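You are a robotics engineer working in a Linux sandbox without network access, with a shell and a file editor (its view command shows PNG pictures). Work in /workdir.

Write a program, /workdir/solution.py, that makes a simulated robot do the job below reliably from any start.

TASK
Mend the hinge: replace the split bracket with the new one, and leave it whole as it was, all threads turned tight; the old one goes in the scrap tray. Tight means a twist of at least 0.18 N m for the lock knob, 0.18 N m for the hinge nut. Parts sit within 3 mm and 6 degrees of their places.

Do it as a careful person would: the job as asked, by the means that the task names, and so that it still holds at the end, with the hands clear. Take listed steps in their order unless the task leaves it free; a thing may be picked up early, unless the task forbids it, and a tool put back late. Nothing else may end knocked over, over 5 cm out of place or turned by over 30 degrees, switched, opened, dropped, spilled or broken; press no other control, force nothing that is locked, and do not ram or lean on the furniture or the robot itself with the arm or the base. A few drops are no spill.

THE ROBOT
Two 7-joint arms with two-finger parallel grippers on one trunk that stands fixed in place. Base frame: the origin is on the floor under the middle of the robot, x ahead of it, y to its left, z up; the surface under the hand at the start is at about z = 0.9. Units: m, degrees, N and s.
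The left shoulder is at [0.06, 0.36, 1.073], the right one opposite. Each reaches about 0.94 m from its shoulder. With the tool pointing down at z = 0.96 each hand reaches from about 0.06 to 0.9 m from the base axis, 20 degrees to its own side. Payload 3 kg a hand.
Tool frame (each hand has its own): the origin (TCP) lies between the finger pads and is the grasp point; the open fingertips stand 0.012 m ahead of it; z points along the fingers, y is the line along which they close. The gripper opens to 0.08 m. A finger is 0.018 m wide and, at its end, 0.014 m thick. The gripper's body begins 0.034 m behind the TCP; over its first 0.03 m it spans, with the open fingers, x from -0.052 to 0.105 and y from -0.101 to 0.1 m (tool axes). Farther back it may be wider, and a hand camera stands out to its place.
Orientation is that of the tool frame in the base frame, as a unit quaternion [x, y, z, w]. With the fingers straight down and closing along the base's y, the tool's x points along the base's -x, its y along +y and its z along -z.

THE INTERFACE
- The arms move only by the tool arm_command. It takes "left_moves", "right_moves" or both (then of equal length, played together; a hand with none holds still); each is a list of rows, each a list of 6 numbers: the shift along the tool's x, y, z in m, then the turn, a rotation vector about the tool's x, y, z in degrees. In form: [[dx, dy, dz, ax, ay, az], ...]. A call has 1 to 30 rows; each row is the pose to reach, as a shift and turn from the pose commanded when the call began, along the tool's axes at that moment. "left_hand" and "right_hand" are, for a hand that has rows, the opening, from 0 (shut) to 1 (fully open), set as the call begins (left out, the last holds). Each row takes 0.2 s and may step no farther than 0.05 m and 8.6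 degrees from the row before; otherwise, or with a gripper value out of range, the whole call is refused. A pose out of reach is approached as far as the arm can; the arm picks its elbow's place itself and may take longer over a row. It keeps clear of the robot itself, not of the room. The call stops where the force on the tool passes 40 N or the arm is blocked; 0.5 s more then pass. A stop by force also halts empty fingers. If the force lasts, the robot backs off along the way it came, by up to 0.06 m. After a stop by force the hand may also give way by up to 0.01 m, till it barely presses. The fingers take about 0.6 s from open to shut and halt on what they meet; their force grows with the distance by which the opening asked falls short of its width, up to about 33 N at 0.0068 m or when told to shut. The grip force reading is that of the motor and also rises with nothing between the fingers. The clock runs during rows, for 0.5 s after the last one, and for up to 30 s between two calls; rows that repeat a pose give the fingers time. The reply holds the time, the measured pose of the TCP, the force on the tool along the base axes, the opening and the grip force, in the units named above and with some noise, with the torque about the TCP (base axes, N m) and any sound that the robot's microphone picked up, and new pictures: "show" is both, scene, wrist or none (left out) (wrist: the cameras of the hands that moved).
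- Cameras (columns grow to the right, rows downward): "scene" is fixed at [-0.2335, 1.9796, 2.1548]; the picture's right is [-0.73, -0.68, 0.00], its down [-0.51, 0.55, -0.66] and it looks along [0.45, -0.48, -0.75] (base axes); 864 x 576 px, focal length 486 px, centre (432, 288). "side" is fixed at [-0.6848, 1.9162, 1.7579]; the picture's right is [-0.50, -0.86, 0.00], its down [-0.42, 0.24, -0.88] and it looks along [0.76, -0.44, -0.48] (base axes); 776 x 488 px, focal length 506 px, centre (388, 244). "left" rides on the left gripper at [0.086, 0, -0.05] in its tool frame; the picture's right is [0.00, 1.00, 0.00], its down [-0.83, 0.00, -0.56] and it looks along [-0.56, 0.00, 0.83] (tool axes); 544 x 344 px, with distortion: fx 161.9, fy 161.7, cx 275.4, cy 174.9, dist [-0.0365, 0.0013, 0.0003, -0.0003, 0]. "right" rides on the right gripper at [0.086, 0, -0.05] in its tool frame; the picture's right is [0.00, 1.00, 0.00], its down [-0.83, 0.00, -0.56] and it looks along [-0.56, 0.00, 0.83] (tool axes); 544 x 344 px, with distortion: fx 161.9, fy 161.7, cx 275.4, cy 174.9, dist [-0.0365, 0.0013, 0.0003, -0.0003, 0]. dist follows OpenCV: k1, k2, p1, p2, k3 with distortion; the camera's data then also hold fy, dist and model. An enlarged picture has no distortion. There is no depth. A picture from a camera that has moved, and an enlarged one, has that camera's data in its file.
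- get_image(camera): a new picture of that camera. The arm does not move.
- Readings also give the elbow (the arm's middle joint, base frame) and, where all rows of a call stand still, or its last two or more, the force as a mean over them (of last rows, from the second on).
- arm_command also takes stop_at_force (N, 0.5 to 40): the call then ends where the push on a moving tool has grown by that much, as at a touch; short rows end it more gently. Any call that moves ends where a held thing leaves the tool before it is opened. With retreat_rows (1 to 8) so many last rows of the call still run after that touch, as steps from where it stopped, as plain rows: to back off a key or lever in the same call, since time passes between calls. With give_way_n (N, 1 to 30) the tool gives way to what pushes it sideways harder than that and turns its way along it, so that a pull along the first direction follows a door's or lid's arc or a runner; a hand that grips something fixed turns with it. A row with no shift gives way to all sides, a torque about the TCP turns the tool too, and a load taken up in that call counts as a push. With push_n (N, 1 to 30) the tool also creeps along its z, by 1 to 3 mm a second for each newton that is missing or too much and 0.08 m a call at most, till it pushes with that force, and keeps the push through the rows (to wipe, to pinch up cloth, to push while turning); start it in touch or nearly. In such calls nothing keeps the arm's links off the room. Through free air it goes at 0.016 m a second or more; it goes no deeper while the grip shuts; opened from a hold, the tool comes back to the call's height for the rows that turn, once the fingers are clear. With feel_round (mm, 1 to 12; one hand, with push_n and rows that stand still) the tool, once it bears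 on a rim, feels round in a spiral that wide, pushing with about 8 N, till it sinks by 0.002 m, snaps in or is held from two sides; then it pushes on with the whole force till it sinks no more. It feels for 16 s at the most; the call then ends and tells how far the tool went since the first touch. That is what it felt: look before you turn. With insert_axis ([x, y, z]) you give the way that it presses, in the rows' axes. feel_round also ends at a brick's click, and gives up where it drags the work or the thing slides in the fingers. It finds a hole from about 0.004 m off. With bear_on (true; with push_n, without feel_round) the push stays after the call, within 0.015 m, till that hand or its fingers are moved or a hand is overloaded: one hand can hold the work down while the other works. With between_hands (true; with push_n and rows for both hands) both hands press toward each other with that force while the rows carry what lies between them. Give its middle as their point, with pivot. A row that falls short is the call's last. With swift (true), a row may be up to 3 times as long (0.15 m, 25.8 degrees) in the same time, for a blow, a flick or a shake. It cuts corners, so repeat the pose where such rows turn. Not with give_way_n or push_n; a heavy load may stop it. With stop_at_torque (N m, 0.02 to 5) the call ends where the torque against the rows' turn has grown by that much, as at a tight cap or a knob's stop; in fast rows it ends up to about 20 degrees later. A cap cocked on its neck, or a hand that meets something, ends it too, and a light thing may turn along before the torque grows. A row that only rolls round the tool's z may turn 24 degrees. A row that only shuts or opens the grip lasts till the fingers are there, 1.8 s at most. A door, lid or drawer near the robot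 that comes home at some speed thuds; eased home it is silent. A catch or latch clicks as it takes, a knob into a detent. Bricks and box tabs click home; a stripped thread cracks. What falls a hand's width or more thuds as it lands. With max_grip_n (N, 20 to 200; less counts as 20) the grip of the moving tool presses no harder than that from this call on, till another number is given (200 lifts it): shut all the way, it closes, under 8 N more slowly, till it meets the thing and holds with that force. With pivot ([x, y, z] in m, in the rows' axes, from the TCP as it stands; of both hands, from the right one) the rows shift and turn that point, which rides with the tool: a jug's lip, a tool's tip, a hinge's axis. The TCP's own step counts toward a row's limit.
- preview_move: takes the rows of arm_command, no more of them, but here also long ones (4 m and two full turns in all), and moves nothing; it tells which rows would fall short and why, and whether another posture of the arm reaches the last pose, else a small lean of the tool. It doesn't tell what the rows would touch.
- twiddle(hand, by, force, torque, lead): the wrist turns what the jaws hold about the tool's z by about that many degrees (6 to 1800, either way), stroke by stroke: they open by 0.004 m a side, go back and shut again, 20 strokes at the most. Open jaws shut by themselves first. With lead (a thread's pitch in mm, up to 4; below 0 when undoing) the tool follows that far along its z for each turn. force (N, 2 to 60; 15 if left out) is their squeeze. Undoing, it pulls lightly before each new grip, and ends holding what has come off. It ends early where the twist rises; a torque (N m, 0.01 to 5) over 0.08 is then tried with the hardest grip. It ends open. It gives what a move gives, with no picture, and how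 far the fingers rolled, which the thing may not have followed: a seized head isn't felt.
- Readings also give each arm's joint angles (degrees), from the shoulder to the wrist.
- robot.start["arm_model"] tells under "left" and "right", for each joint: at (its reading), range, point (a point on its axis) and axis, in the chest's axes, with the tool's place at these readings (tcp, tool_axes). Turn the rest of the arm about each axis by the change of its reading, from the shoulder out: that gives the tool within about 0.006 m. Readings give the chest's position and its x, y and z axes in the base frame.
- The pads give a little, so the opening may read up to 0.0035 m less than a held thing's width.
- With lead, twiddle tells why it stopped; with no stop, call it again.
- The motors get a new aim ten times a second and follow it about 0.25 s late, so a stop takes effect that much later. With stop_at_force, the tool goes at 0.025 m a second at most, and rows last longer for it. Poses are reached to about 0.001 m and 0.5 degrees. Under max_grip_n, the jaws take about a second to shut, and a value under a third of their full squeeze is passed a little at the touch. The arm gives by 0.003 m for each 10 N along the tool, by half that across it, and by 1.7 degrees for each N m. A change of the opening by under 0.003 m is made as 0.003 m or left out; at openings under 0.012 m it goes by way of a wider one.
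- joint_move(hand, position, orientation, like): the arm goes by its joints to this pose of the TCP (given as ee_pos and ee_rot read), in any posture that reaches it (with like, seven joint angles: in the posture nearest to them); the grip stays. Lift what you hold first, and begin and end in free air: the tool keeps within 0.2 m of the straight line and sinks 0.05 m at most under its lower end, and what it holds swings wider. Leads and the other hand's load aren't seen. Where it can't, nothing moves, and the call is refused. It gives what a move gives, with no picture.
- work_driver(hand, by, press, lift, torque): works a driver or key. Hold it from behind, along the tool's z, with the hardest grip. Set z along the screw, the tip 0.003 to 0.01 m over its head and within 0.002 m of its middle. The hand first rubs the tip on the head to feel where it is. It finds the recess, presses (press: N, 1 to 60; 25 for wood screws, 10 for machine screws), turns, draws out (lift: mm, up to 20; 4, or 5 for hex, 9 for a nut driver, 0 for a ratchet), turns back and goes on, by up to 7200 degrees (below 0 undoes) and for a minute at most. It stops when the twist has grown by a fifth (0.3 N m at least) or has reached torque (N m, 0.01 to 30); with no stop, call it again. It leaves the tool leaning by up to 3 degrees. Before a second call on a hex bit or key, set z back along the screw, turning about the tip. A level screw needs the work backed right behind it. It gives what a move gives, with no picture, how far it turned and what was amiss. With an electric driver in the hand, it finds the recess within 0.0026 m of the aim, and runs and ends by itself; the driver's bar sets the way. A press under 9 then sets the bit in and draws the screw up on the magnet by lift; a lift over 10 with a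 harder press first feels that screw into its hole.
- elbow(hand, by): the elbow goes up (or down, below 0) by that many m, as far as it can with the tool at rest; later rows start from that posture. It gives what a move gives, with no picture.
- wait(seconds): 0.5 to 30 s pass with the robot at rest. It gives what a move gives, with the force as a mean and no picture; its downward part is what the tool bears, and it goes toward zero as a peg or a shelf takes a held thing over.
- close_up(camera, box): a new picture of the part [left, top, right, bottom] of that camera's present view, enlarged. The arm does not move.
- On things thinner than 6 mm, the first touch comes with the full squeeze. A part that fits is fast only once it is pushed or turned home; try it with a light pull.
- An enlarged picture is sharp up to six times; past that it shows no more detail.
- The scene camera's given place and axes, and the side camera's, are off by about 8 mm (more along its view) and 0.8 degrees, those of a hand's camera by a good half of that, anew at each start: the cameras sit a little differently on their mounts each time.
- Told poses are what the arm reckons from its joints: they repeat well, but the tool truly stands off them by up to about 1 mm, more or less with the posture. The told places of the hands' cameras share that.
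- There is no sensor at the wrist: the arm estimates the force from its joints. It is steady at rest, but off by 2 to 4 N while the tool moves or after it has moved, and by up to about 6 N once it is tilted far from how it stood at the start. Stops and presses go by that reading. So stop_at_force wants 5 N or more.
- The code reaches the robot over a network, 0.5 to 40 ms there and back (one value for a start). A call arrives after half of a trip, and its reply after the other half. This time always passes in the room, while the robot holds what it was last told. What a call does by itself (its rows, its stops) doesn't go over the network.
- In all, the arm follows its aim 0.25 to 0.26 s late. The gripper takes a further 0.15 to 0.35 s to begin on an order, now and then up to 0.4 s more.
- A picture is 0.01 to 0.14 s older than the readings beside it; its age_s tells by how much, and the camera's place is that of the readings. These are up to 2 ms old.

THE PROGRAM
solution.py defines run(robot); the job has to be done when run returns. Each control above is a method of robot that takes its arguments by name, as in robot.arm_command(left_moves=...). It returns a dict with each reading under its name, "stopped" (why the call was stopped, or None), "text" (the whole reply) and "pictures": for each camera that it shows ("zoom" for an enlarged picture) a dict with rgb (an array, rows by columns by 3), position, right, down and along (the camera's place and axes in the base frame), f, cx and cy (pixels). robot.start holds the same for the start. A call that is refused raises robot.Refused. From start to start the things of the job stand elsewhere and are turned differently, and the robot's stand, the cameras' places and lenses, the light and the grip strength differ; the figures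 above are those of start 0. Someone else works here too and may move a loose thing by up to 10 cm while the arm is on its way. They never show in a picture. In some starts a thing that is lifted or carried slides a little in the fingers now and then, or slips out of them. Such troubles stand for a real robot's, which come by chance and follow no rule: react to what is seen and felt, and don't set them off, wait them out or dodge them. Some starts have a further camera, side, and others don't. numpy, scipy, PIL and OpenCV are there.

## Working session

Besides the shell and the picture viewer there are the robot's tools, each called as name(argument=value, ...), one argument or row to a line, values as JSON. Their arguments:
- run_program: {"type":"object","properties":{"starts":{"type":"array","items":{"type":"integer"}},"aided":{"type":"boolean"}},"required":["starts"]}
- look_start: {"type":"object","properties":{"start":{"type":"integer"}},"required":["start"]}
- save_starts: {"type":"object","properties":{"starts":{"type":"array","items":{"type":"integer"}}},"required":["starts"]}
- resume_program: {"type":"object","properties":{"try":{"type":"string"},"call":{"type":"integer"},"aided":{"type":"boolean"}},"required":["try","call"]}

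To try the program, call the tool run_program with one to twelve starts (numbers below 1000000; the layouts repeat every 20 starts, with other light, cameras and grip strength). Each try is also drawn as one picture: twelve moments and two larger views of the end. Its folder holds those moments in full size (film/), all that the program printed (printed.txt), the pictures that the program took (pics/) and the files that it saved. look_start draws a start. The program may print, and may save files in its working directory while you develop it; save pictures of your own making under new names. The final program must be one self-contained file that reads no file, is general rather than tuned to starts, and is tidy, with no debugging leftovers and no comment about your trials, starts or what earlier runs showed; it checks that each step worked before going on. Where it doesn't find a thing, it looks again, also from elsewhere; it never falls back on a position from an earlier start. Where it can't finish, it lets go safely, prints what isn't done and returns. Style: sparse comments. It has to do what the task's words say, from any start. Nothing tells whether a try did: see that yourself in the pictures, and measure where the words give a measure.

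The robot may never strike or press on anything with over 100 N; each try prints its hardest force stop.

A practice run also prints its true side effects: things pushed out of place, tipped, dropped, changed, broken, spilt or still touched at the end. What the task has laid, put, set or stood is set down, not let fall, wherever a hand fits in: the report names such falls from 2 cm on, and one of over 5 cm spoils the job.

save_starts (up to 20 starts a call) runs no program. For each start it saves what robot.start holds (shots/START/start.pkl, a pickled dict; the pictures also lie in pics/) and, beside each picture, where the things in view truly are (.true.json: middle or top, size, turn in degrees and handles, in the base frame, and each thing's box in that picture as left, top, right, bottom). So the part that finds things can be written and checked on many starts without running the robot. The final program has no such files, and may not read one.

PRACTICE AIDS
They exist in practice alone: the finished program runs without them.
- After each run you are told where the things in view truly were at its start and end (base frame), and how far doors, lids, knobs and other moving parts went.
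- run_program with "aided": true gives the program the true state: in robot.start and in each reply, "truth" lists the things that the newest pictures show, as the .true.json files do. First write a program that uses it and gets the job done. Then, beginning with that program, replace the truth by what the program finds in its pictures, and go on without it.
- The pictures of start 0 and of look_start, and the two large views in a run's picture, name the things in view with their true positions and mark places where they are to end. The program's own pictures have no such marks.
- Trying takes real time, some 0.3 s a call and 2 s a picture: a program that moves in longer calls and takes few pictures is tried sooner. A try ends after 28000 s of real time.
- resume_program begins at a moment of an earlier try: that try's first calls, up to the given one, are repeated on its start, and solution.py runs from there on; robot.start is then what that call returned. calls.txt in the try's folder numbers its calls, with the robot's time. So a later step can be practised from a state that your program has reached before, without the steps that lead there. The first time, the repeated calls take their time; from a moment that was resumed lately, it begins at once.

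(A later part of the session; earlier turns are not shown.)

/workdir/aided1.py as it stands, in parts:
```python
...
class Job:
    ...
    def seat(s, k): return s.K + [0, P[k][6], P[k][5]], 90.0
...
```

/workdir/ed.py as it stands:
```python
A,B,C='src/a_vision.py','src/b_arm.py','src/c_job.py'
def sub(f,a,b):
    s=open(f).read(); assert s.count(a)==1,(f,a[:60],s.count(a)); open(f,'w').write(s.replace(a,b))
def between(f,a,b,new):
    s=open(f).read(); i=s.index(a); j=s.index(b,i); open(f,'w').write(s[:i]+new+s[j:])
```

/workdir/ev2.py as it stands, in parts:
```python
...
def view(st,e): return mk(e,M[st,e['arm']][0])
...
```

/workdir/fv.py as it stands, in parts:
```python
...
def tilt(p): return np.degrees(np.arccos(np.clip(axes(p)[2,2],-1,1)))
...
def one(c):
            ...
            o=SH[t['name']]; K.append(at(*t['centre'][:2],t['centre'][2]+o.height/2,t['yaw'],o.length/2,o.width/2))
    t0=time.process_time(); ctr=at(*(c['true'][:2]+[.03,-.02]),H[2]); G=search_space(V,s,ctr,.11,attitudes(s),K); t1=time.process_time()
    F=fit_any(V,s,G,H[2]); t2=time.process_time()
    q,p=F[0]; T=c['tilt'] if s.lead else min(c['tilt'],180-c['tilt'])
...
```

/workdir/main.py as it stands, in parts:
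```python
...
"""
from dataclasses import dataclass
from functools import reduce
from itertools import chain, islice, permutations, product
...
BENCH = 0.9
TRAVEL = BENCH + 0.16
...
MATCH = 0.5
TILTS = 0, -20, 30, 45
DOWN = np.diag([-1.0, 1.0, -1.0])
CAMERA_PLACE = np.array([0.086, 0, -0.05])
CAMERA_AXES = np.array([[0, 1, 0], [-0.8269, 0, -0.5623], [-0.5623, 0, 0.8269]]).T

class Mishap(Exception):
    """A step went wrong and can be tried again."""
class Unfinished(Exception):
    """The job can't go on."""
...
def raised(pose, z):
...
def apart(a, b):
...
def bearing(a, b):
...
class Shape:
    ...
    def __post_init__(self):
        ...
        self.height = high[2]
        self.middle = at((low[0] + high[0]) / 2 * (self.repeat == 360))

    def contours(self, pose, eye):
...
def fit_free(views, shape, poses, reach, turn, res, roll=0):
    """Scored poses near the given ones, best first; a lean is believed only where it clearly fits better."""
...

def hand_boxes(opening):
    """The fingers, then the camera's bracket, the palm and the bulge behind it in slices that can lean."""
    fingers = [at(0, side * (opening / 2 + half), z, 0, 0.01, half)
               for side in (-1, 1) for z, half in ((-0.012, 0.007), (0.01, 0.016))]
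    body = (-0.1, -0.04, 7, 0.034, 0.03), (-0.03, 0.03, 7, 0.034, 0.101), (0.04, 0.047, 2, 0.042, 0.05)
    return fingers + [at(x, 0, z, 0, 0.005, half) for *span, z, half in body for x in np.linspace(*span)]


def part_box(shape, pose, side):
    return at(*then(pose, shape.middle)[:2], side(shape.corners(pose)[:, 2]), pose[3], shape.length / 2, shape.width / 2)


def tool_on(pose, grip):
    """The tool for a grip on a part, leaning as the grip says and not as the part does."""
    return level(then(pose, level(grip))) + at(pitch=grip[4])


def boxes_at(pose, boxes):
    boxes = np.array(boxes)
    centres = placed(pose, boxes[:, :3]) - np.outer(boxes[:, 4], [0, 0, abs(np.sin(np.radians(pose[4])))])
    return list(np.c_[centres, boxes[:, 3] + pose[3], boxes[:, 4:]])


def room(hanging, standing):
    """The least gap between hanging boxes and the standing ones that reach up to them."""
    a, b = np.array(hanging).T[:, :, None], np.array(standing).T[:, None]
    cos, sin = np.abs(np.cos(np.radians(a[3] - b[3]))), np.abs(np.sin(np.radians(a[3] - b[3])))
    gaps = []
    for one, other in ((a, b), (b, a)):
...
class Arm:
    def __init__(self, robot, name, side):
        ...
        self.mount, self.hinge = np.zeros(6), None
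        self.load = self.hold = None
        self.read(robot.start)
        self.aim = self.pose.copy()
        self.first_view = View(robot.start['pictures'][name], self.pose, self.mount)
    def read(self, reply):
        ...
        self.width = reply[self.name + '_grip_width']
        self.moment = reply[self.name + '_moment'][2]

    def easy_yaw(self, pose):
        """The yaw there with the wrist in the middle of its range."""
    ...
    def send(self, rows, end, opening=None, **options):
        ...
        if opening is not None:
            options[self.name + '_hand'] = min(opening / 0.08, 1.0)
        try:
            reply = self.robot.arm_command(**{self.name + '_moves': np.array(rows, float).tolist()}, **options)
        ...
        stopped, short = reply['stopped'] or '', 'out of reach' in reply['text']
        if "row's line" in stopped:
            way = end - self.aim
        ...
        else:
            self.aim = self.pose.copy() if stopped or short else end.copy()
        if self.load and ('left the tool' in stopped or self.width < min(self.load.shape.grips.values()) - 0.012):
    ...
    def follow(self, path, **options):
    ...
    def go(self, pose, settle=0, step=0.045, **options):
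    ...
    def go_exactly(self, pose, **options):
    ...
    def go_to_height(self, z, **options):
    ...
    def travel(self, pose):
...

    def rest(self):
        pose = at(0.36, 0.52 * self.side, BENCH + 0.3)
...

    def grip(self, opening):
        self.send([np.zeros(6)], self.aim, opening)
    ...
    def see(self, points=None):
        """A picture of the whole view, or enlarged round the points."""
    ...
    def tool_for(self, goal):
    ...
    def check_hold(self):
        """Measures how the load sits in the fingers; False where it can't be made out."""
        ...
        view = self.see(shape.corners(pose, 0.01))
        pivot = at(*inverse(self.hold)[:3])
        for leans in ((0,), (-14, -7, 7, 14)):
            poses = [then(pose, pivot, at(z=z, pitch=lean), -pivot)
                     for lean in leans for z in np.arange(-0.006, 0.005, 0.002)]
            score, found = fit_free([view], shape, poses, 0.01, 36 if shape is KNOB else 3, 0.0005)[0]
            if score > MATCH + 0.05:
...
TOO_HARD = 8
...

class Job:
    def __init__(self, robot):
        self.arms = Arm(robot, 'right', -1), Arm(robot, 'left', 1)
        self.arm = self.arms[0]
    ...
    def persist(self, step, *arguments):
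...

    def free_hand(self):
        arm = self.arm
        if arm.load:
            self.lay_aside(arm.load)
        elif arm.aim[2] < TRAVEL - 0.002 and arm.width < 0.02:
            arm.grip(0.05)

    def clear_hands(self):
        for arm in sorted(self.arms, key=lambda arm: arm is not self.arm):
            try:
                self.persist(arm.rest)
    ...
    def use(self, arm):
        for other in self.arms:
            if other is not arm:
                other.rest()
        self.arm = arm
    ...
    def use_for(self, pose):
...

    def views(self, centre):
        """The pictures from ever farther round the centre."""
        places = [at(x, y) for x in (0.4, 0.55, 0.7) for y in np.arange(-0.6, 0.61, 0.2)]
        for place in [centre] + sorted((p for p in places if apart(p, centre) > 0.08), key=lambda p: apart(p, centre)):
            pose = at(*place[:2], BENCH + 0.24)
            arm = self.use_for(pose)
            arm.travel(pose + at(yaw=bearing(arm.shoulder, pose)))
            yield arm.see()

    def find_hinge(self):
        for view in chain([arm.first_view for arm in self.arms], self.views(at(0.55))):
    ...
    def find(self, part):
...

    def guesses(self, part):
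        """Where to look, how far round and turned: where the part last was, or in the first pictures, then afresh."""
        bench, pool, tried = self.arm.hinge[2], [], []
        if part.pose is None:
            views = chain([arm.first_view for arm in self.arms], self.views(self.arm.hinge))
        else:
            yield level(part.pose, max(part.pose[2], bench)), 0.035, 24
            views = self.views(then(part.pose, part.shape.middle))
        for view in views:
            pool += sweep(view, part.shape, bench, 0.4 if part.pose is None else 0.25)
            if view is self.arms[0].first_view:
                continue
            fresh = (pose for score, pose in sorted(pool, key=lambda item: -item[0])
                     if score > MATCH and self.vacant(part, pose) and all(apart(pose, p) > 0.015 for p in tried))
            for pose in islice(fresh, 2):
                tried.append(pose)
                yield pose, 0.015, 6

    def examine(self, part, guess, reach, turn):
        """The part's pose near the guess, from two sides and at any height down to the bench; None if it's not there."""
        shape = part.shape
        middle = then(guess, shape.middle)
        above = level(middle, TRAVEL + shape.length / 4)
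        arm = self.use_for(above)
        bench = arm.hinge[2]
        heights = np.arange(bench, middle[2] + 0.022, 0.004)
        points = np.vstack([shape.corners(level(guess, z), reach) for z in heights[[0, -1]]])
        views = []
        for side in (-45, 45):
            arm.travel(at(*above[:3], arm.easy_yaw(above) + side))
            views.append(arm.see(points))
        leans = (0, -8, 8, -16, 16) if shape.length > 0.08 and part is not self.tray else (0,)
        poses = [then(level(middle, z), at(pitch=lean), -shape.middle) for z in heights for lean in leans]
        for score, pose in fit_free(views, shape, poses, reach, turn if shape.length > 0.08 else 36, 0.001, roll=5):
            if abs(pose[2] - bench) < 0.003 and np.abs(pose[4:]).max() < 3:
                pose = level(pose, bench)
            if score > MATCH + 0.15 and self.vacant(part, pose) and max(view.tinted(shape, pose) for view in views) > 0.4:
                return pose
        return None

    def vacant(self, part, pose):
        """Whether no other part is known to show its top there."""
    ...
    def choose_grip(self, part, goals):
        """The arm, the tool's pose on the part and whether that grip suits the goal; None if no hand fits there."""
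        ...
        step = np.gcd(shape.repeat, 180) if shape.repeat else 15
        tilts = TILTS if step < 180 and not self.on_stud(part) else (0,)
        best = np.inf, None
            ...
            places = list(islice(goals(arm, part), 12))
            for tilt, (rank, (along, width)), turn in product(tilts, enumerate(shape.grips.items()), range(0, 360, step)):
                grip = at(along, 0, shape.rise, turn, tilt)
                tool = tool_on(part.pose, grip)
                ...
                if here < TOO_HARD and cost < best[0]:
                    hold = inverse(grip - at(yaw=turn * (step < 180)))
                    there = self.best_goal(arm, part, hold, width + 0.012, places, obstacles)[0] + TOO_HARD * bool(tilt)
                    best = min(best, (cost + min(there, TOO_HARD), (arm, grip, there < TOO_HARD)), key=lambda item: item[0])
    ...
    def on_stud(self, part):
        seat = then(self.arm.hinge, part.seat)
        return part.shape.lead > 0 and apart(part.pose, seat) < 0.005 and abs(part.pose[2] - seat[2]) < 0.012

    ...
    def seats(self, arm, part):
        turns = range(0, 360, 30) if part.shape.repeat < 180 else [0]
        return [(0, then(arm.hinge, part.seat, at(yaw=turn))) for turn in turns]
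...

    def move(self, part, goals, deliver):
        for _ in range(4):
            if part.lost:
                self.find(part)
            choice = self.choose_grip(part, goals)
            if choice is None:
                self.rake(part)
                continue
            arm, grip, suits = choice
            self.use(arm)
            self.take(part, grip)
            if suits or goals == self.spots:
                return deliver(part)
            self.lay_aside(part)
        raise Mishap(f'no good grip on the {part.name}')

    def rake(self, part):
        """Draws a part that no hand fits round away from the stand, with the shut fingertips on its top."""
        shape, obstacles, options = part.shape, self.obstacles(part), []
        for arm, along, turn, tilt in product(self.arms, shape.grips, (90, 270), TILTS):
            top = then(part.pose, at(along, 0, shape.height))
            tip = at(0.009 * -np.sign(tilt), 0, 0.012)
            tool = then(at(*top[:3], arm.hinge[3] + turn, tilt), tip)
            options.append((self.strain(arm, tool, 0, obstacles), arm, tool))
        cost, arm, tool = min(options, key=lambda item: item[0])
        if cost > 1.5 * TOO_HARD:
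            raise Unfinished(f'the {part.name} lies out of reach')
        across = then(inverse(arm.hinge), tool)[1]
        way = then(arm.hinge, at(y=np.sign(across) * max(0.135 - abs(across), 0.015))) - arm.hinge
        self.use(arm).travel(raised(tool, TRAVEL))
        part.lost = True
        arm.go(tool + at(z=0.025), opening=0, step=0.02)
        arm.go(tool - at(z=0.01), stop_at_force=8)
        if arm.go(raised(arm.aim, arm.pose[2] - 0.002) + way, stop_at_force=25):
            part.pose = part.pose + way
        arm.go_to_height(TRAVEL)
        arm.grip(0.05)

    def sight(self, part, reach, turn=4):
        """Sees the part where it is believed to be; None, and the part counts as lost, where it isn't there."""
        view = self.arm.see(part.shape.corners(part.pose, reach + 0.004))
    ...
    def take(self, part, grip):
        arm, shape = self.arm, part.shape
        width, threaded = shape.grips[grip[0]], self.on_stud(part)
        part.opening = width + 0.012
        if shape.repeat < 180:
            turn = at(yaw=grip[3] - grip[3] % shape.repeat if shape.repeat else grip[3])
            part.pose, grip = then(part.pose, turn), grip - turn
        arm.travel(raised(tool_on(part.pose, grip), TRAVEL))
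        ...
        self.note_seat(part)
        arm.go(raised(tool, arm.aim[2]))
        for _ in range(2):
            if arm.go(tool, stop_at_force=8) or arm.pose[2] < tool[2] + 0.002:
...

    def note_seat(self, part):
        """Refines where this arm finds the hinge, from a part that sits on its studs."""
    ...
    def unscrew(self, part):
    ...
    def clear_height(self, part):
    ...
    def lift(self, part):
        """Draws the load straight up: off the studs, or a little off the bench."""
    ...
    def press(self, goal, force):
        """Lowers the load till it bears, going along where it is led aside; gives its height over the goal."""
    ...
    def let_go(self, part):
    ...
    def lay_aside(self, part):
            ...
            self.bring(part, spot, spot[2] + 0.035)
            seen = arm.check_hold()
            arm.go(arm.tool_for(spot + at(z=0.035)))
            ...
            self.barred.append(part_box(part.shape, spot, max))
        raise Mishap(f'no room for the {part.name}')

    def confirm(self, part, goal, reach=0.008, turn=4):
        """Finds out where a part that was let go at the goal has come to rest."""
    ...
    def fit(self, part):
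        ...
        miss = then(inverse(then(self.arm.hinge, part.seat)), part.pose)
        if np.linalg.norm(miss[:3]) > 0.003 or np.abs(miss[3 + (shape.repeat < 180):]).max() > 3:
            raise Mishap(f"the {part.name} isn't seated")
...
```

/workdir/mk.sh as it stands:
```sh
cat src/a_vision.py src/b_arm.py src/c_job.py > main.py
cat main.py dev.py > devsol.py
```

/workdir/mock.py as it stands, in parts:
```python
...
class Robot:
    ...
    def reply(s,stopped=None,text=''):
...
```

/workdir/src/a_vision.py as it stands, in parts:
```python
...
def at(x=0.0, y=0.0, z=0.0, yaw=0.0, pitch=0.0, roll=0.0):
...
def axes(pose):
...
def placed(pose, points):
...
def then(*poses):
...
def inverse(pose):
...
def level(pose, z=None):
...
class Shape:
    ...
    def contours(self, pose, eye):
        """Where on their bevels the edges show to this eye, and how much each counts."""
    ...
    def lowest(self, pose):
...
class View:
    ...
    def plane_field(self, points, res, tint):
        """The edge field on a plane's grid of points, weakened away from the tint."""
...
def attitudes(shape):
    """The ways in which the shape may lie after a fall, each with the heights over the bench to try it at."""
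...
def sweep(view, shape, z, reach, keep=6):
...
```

View /workdir/v/a.png

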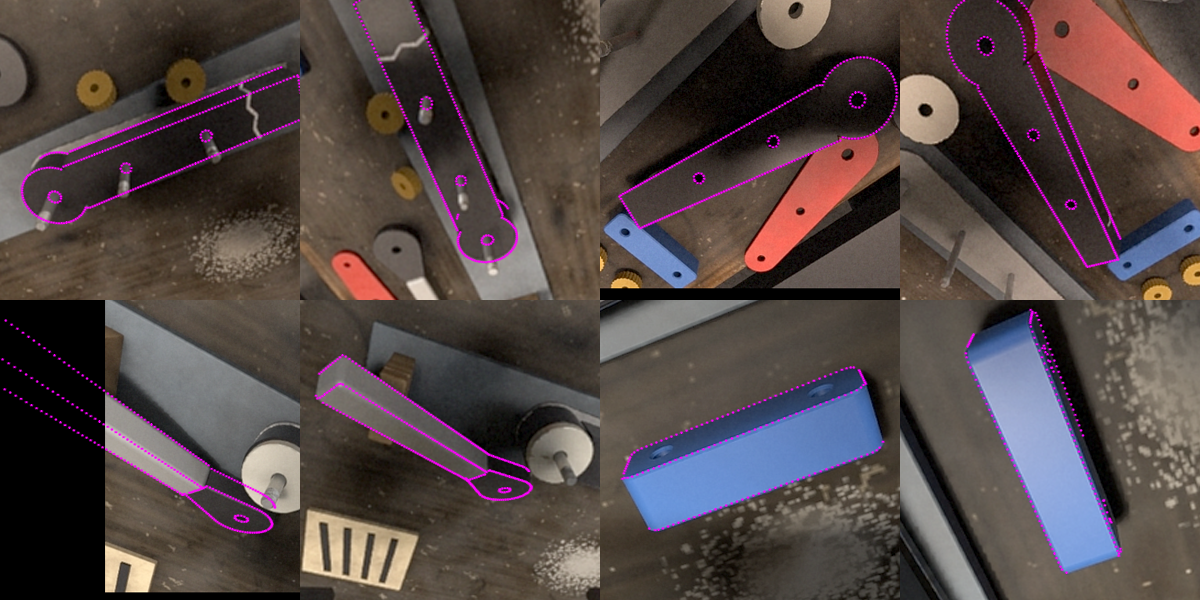

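```bash
cd /workdir && cat > e5.py <<'E'
from ed import *
between(A,'def attitudes(shape):','def sweep(view','''def attitudes(shape):
    """The ways in which the shape may lie after a fall, each with the heights over the bench to try it at."""
    if shape.repeat < 180:
        leans = [then(at(pitch=pitch), at(yaw=spin)) for pitch in np.linspace(0, 180, 14)
                 for spin in range(0, shape.repeat or 1, 18) if shape.lead or pitch < 100]
    else:
        leans = [at(pitch=pitch, roll=roll) for pitch in range(-36, 37, 6) for roll in (0, -20, 20, -45, 45, -90, 90)
                 if abs(roll) < 40 or abs(pitch) < 7]
    return ([(lean, np.arange(0, 0.021, 0.005)) for lean in leans]
            + [(lean, np.arange(0.024, 0.09, 0.004)) for lean in leans if tilt(lean) < 15])


def search_space(views, shape, centre, reach, known):
    """For each attitude, the likeliest pose within reach of a centre on the bench and outside the known boxes."""
    res = np.array([0.0015 + shape.length / 160] * 2 + [0.003])
    span, half = int(reach / res[0]), int((reach + shape.length / 2 + 0.025) / res[0])
    grid = np.mgrid[-half:half + 1, -half:half + 1, :50].T * res + centre[:3]
    space = np.mean([[view.plane_field(layer, res[0], shape.tint) for layer in grid] for view in views], 0)
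    for box in known:
        local = placed(inverse(at(*box[:4])), grid)
        space[(np.abs(local[..., :2]) < box[4:] + 0.002).all(-1) & (local[..., 2] < 0.003)] = 0
    windows = sliding_window_view(np.moveaxis(space, 3, 1).copy(), (2 * span + 1,) * 2, (2, 3))
    for lean, heights in attitudes(shape):
        pose = then(lean, -shape.middle)
        pose[2] -= shape.lowest(pose)
        points, weight = shape.contours(pose, np.array([0, 0, 1.0]))
        weight = np.cumsum(weight * (1 + 2 * shape.edges[:, 4] ** 2 * (shape.repeat > 90)))
        some = np.searchsorted(weight, (np.arange(64) + 0.5) / 64 * weight[-1])
        found = []
        for turn in np.arange(0, shape.repeat, 0.75 / shape.length) if shape.repeat > 90 else range(0, 360, 15):
            turned = then(at(yaw=turn), pose)
            tx, ty, _ = axes(turned) @ shape.edges[some, 3:6].T
            template = np.c_[ty * ty - tx * tx, -2 * tx * ty].astype('f4')
            cells = placed(turned, points[some]) / res + [half - span, half - span, 0]
            for z in heights:
                j, i, k = np.rint(cells + [0, 0, z / res[2]]).astype(int).T
                scores = np.tensordot(template, windows[k.clip(0, 49), :, i, j], 2)
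                i, j = divmod(scores.argmax(), len(scores))
                found.append((scores[i, j], turned + at(*centre[:3] + res * [j - span, i - span, z / res[2]])))
        yield max(found, key=lambda item: item[0])[1]


def fit_any(views, shape, guesses):
    """Scored poses from guesses at any attitude; lying level counts for a little."""
    fits, slack = [], (3, 3, 3, 4, 8, 8)
    for _, pose in sorted((refine(views, shape, pose, slack) for pose in guesses), key=lambda item: -item[0])[:12]:
        score, pose = refine(views, shape, pose, slack)
        fits.append((score - 0.03 * (tilt(pose) < 165), pose))
        if tilt(pose) < 20:
            fits.append(refine(views, shape, then(level(then(pose, shape.middle)), -shape.middle), (3, 3, 3, 3, 0, 0)))
    return fits


''')
E
python3 e5.py && sh mk.sh && sed -i 's/G=search_space(V,s,ctr,.11,attitudes(s),K)/G=list(search_space(V,s,ctr,.11,K))/; s/F=fit_any(V,s,G,H\[2\])/F=sorted((f for f in fit_any(V,s,G) if s.lowest(f[1])>H[2]-.003),key=lambda f:-f[0])/' fv.py && OMP_NUM_THREADS=1 OPENBLAS_NUM_THREADS=1 python3 fv.py | awk '{ if ($0 ~ /brack|arm/ || $0 !~ /right (0.9|0.8|1.0)/ || $0 ~ /wrong 0.[89]/) print }'
```

```text
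11 ring  v3 T 59 z34 | right 0.79 wrong 0.39 far 0.39 tilt  58 err  0.8 tint 1.0 cpu 3+1
11 arm   v3 T  0 z10 | right 0.90 wrong 0.00 far 0.00 tilt   0 err  2.1 tint 1.0 cpu 8+3
12 arm   v2 T 21 z14 | right 0.90 wrong 0.00 far 0.00 tilt  20 err  2.0 tint 1.0 cpu 8+2
010/14 handle arm few
15 arm   v3 T 33 z50 | right 0.82 wrong 0.48 far 0.46 tilt  31 err  1.5 tint 1.0 cpu 8+2
16 arm   v3 T  0 z10 | right 0.93 wrong 0.00 far 0.00 tilt   0 err  2.1 tint 1.0 cpu 7+3
17 arm   v3 T 90 z18 | right 0.64 wrong 0.53 far 0.00 tilt  89 err  1.3 tint 1.0 cpu 10+3
15 cheek v2 T 21 z11 | right 0.93 wrong 0.94 far 0.00 tilt   0 err  1.0 tint 1.0 cpu 9+2
16 cheek v2 T 26 z17 | right 0.79 wrong 0.00 far 0.00 tilt  37 err  3.7 tint 1.0 cpu 8+2
11 brack v3 T 12 z18 | right 0.86 wrong 0.53 far 0.53 tilt  13 err  1.7 tint 1.0 cpu 9+3
12 brack v2 T  0 z34 | right 0.76 wrong 0.60 far 0.48 tilt   0 err  0.8 tint 1.0 cpu 10+2
14 brack v2 T  0 z34 | right 0.78 wrong 0.63 far 0.00 tilt   4 err  4.5 tint 1.0 cpu 9+2
16 brack v2 T  0 z34 | right 0.74 wrong 0.64 far 0.00 tilt   9 err  2.3 tint 1.0 cpu 10+2
17 brack v2 T  0 z34 | right 0.77 wrong 0.62 far 0.00 tilt   0 err  0.9 tint 1.0 cpu 9+2
```

```bash
cd /workdir && cat > e6.py <<'E'
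from ed import *
# ---- shapes
sub(A,'TILTS = 0, -20, 30, 45\n','TILTS = 0, -20, 30, 45\nPITCHES = -25, 54\nROLLING = 0.11\n')
sub(A,'from dataclasses import dataclass\n','from contextlib import suppress\nfrom dataclasses import dataclass\n')
sub(A,'''        self.middle = at((low[0] + high[0]) / 2 * (self.repeat == 360))
''','''        self.round = self.repeat < 180
        self.middle = at((low[0] + high[0]) / 2 * (not self.round))
''')
sub(A,'    if shape.repeat < 180:\n        leans','    if shape.round:\n        leans')
sub(A,'** 2 * (shape.repeat > 90))','** 2 * (not shape.round))')
sub(A,'np.arange(0, shape.repeat, 0.75 / shape.length) if shape.repeat > 90 else range(0, 360, 15)','range(0, 360, 15) if shape.round else np.arange(0, shape.repeat, 0.75 / shape.length)')
# ---- arm
between(B,'def hand_boxes','def boxes_at','''def hand_boxes(opening):
    """The fingers, then the camera's bracket, the palm and the wrist in slices that can lean."""
    fingers = [at(0, side * (opening / 2 + half), z, 0, 0.01, half)
               for side in (-1, 1) for z, half in ((-0.012, 0.007), (0.01, 0.016))]
    body = (((-0.1, 0.034), (-0.04, 0.034), 7, 0.03), ((-0.03, 0.034), (0.03, 0.034), 7, 0.101),
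            ((0.03, 0.047), (0.03, 0.1), 5, 0.101), ((0.047, 0.042), (0.05, 0.2), 13, 0.05))
    return fingers + [at(x, 0, z, 0, 0.005, half) for *span, half in body for x, z in np.linspace(*span)]


def least_rise(pitch):
    """How low the TCP may come over a surface with the tool leaning so."""
    return 0.0025 - min(box[2] for box in boxes_at(at(pitch=pitch), hand_boxes(0)))


def part_box(shape, pose, side):
    corners = shape.corners(pose)
    middle = at(*corners.mean(0)[:2], side(corners[:, 2]), pose[3])
    return middle + at(0, 0, 0, 0, *np.abs((corners - middle[:3]) @ axes(middle)).max(0)[:2])


def tool_on(pose, grip):
    """The tool for a grip on a part. It follows a clear lean along the part and reaches its lower side."""
    tool = then(pose, level(grip))
    pitch, roll = tool[4:] * (np.abs(tool[4:]) > 10)
    return level(tool) + at(z=-0.01 * abs(np.sin(np.radians(roll))), pitch=grip[4] + pitch)


''')
sub(B,'''        self.load = self.hold = None
''','''        self.load = self.hold = None
        self.shut = self.wound = False
''')
sub(B,'''        self.moment = reply[self.name + '_moment'][2]
''','''        self.moment = reply[self.name + '_moment'][2]
        self.swivel = np.abs(reply[self.name + '_joint angles'][2:5:2]).max()
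''')
sub(B,'''            options[self.name + '_hand'] = min(opening / 0.08, 1.0)
''','''            options[self.name + '_hand'], self.shut = min(opening / 0.08, 1.0), opening == 0
''')
sub(B,'''        if "row's line" in stopped:''','''        self.wound |= short
        if "row's line" in stopped and 'push_n' not in options:''')
sub(B,"if stopped or short else end.copy()","if stopped or short or 'push_n' in options else end.copy()")
between(B,'    def rest(self):','    def grip(self','''    def needs_unwinding(self):
        return self.wound or self.swivel > 75

    def rest(self):
        """Goes aside, by its joints where the arm's posture has wound up."""
        pose = at(0.36, 0.52 * self.side, BENCH + 0.3, -13 * -self.side)
        if self.needs_unwinding():
            with suppress(Mishap):
                self.travel(raised(self.aim, pose[2]))
                self.travel(at(*pose[:3], self.aim[3]))
            try:
                self.read(self.robot.joint_move(hand=self.name, position=pose[:3].tolist(), like=REST_JOINTS,
                                                orientation=Rotation.from_matrix(axes(pose) @ DOWN).as_quat().tolist()))
            except self.robot.Refused as refusal:
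                raise Mishap(f'refused: {refusal}')
            self.aim, self.wound = self.pose.copy(), False
        if apart(self.aim, pose) > 0.02:
            self.travel(pose)

''')
sub(B,'-13 * -self.side','13 * self.side')
sub(A,'DOWN = np.diag','REST_JOINTS = [-28, -40, 0, 136, 0, 84, -15]\nDOWN = np.diag')
between(B,'''        pivot = at(*inverse(self.hold)[:3])''','''            score, found = fit_free''','''        for leans in ((0,), (-14, -7, 7, 14)):
            poses = [then(self.pose, at(pitch=lean), self.hold, at(z=z))
                     for lean in leans for z in np.arange(-0.006, 0.005, 0.002)]
''')
# ---- job
between(C,'    def free_hand(self):','    def clear_hands','''    def free_hand(self):
        arm = self.arm
        if arm.shut and not arm.load:
            arm.grip(arm.width + 0.012)
        if arm.wound:
            arm.rest()
        if arm.load:
            self.lay_aside(arm.load)

''')
sub(C,'''            if other is not arm:
                other.rest()''','''            if other is not arm or other.needs_unwinding():
                other.rest()''')
between(C,'    def views(self, centre):','    def find_hinge','''    def views(self, centre):
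        """The pictures from ever farther round the centre."""
        for place in [centre, *places_round(centre)]:
            pose = at(*place[:2], BENCH + 0.24)
            arm = self.use_for(pose)
            arm.travel(pose + at(yaw=bearing(arm.shoulder, pose)))
            yield arm.see()

''')
sub(C,'''

class Job:''','''

def places_round(centre):
    places = [at(x, y) for x in (0.4, 0.55, 0.7) for y in np.arange(-0.6, 0.61, 0.2)]
    return sorted((place for place in places if apart(place, centre) > 0.05), key=lambda place: apart(place, centre))


class Job:''')
between(C,'    def guesses(self, part):','    def vacant(','''    def guesses(self, part):
        """Where to look, how far round and turned: where the part last was, or in the first pictures, then afresh."""
        shape, bench, pool, tried = part.shape, self.arm.hinge[2], [], []
        if part.pose is None:
            views = chain([arm.first_view for arm in self.arms], self.views(self.arm.hinge))
        else:
            middle = then(part.pose, shape.middle)
            yield level(part.pose, max(part.pose[2], bench)), 0.035, 24
            if part.lost:
                yield from ((raised(place, bench) - shape.middle, 0.015, 6) for place in places_round(middle))
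            views = self.views(middle)
        for view in views:
            pool += sweep(view, shape, bench, 0.4 if part.pose is None else 0.25)
            if view is self.arms[0].first_view:
                continue
            fresh = (pose for score, pose in sorted(pool, key=lambda item: -item[0])
                     if score > MATCH and self.vacant(part, pose) and all(apart(pose, p) > 0.015 for p in tried))
            for pose in islice(fresh, 1 if part.lost else 2):
                tried.append(pose)
                yield pose, 0.015, 6

    def examine(self, part, guess, reach, turn):
        """The part's pose near the guess, or None. A lost part may have rolled on and may lie any way up."""
        shape = part.shape
        middle = then(guess, shape.middle)
        above = level(middle, TRAVEL + shape.length / 4)
        arm = self.use_for(above)
        bench = arm.hinge[2]
        poses = [raised(guess, z) for z in np.arange(bench, guess[2] + 0.022, 0.004)]
        points = np.vstack([shape.corners(pose, ROLLING if part.lost else reach) for pose in poses])
        views = []
        for side in (-100, 0, 100):
            arm.travel(at(*above[:3], arm.easy_yaw(above) + side))
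            views.append(arm.see(points))
        fits = fit_free(views, shape, poses, reach, 36 if shape.round else turn, 0.001, roll=5)
        if part.lost:
            fits += fit_any(views, shape, search_space(views, shape, level(middle, bench), ROLLING, self.obstacles(part)))
        for score, pose in sorted(fits, key=lambda item: -item[0]):
            if score < MATCH + (0.1 if part.lost else 0.15):
                break
            if tilt(pose) < (20 if shape.lead else 3):
                pose = level(pose, bench if abs(pose[2] - bench) < 0.003 else None)
            tinted = max(view.tinted(shape, pose) for view in views) > 0.4
            if tinted and shape.lowest(pose) > bench - 0.003 and self.vacant(part, pose):
                return pose
        return None

''')
sub(C,'''        tilts = TILTS if step < 180 and not self.on_stud(part) else (0,)''','''        leans = TILTS if shape.round and not self.on_stud(part) else (0,)''')
sub(C,'''            for tilt, (rank, (along, width)), turn in product(tilts, enumerate(shape.grips.items()), range(0, 360, step)):
                grip = at(along, 0, shape.rise, turn, tilt)''','''            for lean, (rank, (along, width)), turn in product(leans, enumerate(shape.grips.items()), range(0, 360, step)):
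                grip = at(along, 0, shape.rise, turn, lean)''')
sub(C,'turn * (step < 180)))','turn * (shape.lead > 0)))')
sub(C,'TOO_HARD * bool(tilt)','TOO_HARD * bool(lean)')
sub(C,'range(0, 360, 30) if part.shape.repeat < 180 else [0]','range(0, 360, 30) if part.shape.lead else [0]')
sub(C,'''        return part.shape.lead > 0 and apart(part.pose, seat) < 0.005 and abs(part.pose[2] - seat[2]) < 0.012''',
'''        return part.shape.lead > 0 and apart(part.pose, seat) < 0.005 and abs(part.pose[2] - seat[2] - 0.002) < 0.005''')
between(C,'    def move(self, part','    def sight(','''    def move(self, part, goals, deliver):
        for _ in range(7):
            if part.lost:
                self.find(part)
            if part.shape.round and tilt(part.pose) > 25 and self.turn_up(part):
                continue
            choice = tilt(part.pose) < (25 if part.shape.round else 45) and self.choose_grip(part, goals)
            if not choice:
                self.rake(part)
                continue
            arm, grip, suits = choice
            self.use(arm)
            self.take(part, grip)
            if suits or goals == self.spots:
                return deliver(part)
            self.lay_aside(part)
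        raise Unfinished(f'no good grip on the {part.name}')

    def turn_up(self, part):
        """Turns a round part that has tumbled toward upright, as far as the wrist allows; False if no hand fits."""
        shape, lean, obstacles, options = part.shape, tilt(part.pose), self.obstacles(part), []
        rim = placed(part.pose, shape.edges[shape.edges[:, 10] == -1, :3]).mean(0)
        heading = bearing(at(), axes(part.pose)[:, 2])
        part.opening = shape.grips[0] + 0.014
        for arm, way, pitch, turn in product(self.arms, (1, -1), (*PITCHES, 0, 30), range(0, 360, 30 if lean > 165 else 360)):
            z = max(rim[2] + 0.003, shape.lowest(part.pose) + least_rise(pitch))
            tool, end = at(*rim[:2], z, heading + turn + 180 * (way > 0), pitch), np.clip(pitch + way * lean, *PITCHES)
            cost = self.strain(arm, tool, part.opening, obstacles)
            if cost < TOO_HARD:
                options.append((cost - abs(end - pitch) / 10, arm, tool, end))
        if not options:
            return False
        _, arm, tool, end = min(options, key=lambda item: item[0])
        self.use(arm).travel(raised(tool, TRAVEL))
        arm.go_exactly(tool + at(z=0.045), opening=part.opening, step=0.02)
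        part.lost = True
        self.close_on(part, tool, shape.grips[0])
        # It is laid aside as if it sat level in the fingers at the wrist's last pitch.
        arm.load, arm.hold = part, inverse(at(z=least_rise(end) + 0.004, pitch=end))
        arm.go_to_height(self.clear_height(part) + 0.028)
        self.lay_aside(part)
        return True

    def rake_points(self, part):
        """Where on the part the fingertips may press, at what cost, and the way to drag it."""
        shape, hinge = part.shape, self.arm.hinge
        middle = at(*shape.corners(part.pose).mean(0))
        across = then(inverse(hinge), middle)[1]
        short = (0.095 if shape.round else 0.137) - abs(across)
        way = axes(hinge)[:, 1] * np.sign(across * short) * max(abs(short), 0.015)
        if tilt(part.pose) < 45:
            pose = then(part.pose, at(yaw=(hinge[3] - part.pose[3]) * shape.round))
            return [(20 * apart(point, middle), point) for x, width in shape.grips.items() for side in (-1, 0, 1)
                    for point in [placed(pose, np.array([x, side * (width / 2 - 0.007), shape.height]))]], way
        if not shape.round:
            way = axes(part.pose)[:, 2] * [1, 1, 0] * 0.03 * np.sign(axes(part.pose)[:, 2] @ way)
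        ahead, points = way / np.linalg.norm(way), placed(part.pose, shape.edges[:, :3])
        best = np.argmax(points @ (0.5 * ahead + [0, 0, 1]) - 0.05 * np.abs(shape.edges[:, 0]))
        return [(0, points[best] - 0.005 * ahead)], way

    def rake(self, part):
        """Drags a part that no hand fits round clear of the stand with the shut fingertips, or topples it off its side."""
        points, way = self.rake_points(part)
        if self.clear_lane(part, way):
            return
        obstacles, options = self.obstacles(part), []
        for arm, (cost, point), turn, lean in product(self.arms, points, (0, 180), TILTS):
            edge_x = 0.009 * (-np.sign(lean) if lean else np.cos(np.radians(turn)) * (tilt(part.pose) > 45))
            tool = then(at(*point, bearing(at(), way) + turn, lean), at(edge_x, 0, 0.012))
            strain = max(self.strain(arm, tool + at(*way * share), 0, obstacles) for share in (0, 0.5, 1))
            options.append((cost + strain, arm, tool))
        cost, arm, tool = min(options, key=lambda item: item[0])
        if cost > 2 * TOO_HARD:
            raise Unfinished(f'the {part.name} lies out of reach')
        self.use(arm).travel(raised(tool, TRAVEL))
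        part.lost = True
        arm.go_exactly(tool + at(z=0.025), opening=0, step=0.02)
        arm.go(tool - at(z=0.008), stop_at_force=6)
        shares = np.r_[0, 0, 0, np.linspace(0, 1, min(int(np.linalg.norm(way) / 0.006) + 2, 26))]
        arm.follow([arm.aim + at(*way * share) for share in shares], push_n=11)
        part.pose = part.pose + at(*way)
        arm.go_to_height(TRAVEL)
        arm.grip(0.05)

    def clear_lane(self, part, way):
        """Moves one part that lies where this one is to be dragged; False if there is none that can be moved."""
        lane = [part_box(part.shape, part.pose + at(*way * share), max) + at(pitch=0.02, roll=0.02) for share in (0.5, 1)]
        for other in self.parts:
            box = part_box(other.shape, other.pose, min)
            if other is not part and box[2] < BENCH + 0.003 and room([box], lane) < 0 and self.choose_grip(other, self.spots):
                self.barred += lane
                part.lost = True
                self.move(other, self.spots, self.lay_aside)
                return True
        return False

''')
sub(C,'''        width, threaded = shape.grips[grip[0]], self.on_stud(part)
        part.opening = width + 0.012
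        if shape.repeat < 180:''','''        width = shape.grips[grip[0]]
        part.opening = width + 0.012
        if shape.round:''')
sub(C,'part.pose, grip = then(part.pose, turn), grip - turn','part.pose, part.seat, grip = then(part.pose, turn), then(part.seat, turn), grip - turn')
between(C,'''        arm.go(raised(tool, arm.aim[2]))
        for _ in range(2):''','    def note_seat','''        self.close_on(part, tool, width)
        arm.load, arm.hold = part, inverse(grip)
        self.lift(part)
        if not arm.check_hold():
            raise Mishap(f'the {part.name} hangs askew')

    def close_on(self, part, tool, width):
        arm = self.arm
        arm.go(raised(tool, arm.aim[2]))
        if not any(arm.go(tool, stop_at_force=8) or arm.pose[2] < tool[2] + 0.002 for _ in range(2)):
            self.blocked.append(tool)
            part.lost = True
            raise Mishap(f'the fingers met something at the {part.name}')
        if self.on_stud(part):
            self.unscrew(part)
        else:
            arm.grip(0)
        if abs(arm.width - width) > 0.004:
            arm.grip(part.opening)
            self.blocked.append(tool)
            part.lost = True
            raise Mishap(f'the fingers missed the {part.name}')

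''')
between(C,'''            seen = arm.check_hold()''','''        raise Mishap(f'no room''','''            seen = not part.lost and arm.check_hold()
            arm.go(arm.tool_for(spot + at(z=0.035)))
            gap = self.press(spot, 7)
            if -0.003 < gap < 0.006 or not seen and gap < 0.03:
                self.let_go(part)
                part.lost = not seen
                return self.confirm(part, spot) if seen else self.persist(self.find, part)
            self.barred.append(part_box(part.shape, spot, max))
''')
sub(C,'miss[3 + (shape.repeat < 180):]','miss[3 + shape.round:]')
E
python3 e6.py && sh mk.sh && python3 -m pyflakes main.py; grep -n "def on_stud" -A3 main.py
```

```text
942:    def on_stud(self, part):
943-        seat = then(self.arm.hinge, part.seat)
944-        return part.shape.lead > 0 and apart(part.pose, seat) < 0.005 and abs(part.pose[2] - seat[2] - 0.002) < 0.005
945-
python3.13: No module named pyflakes
```

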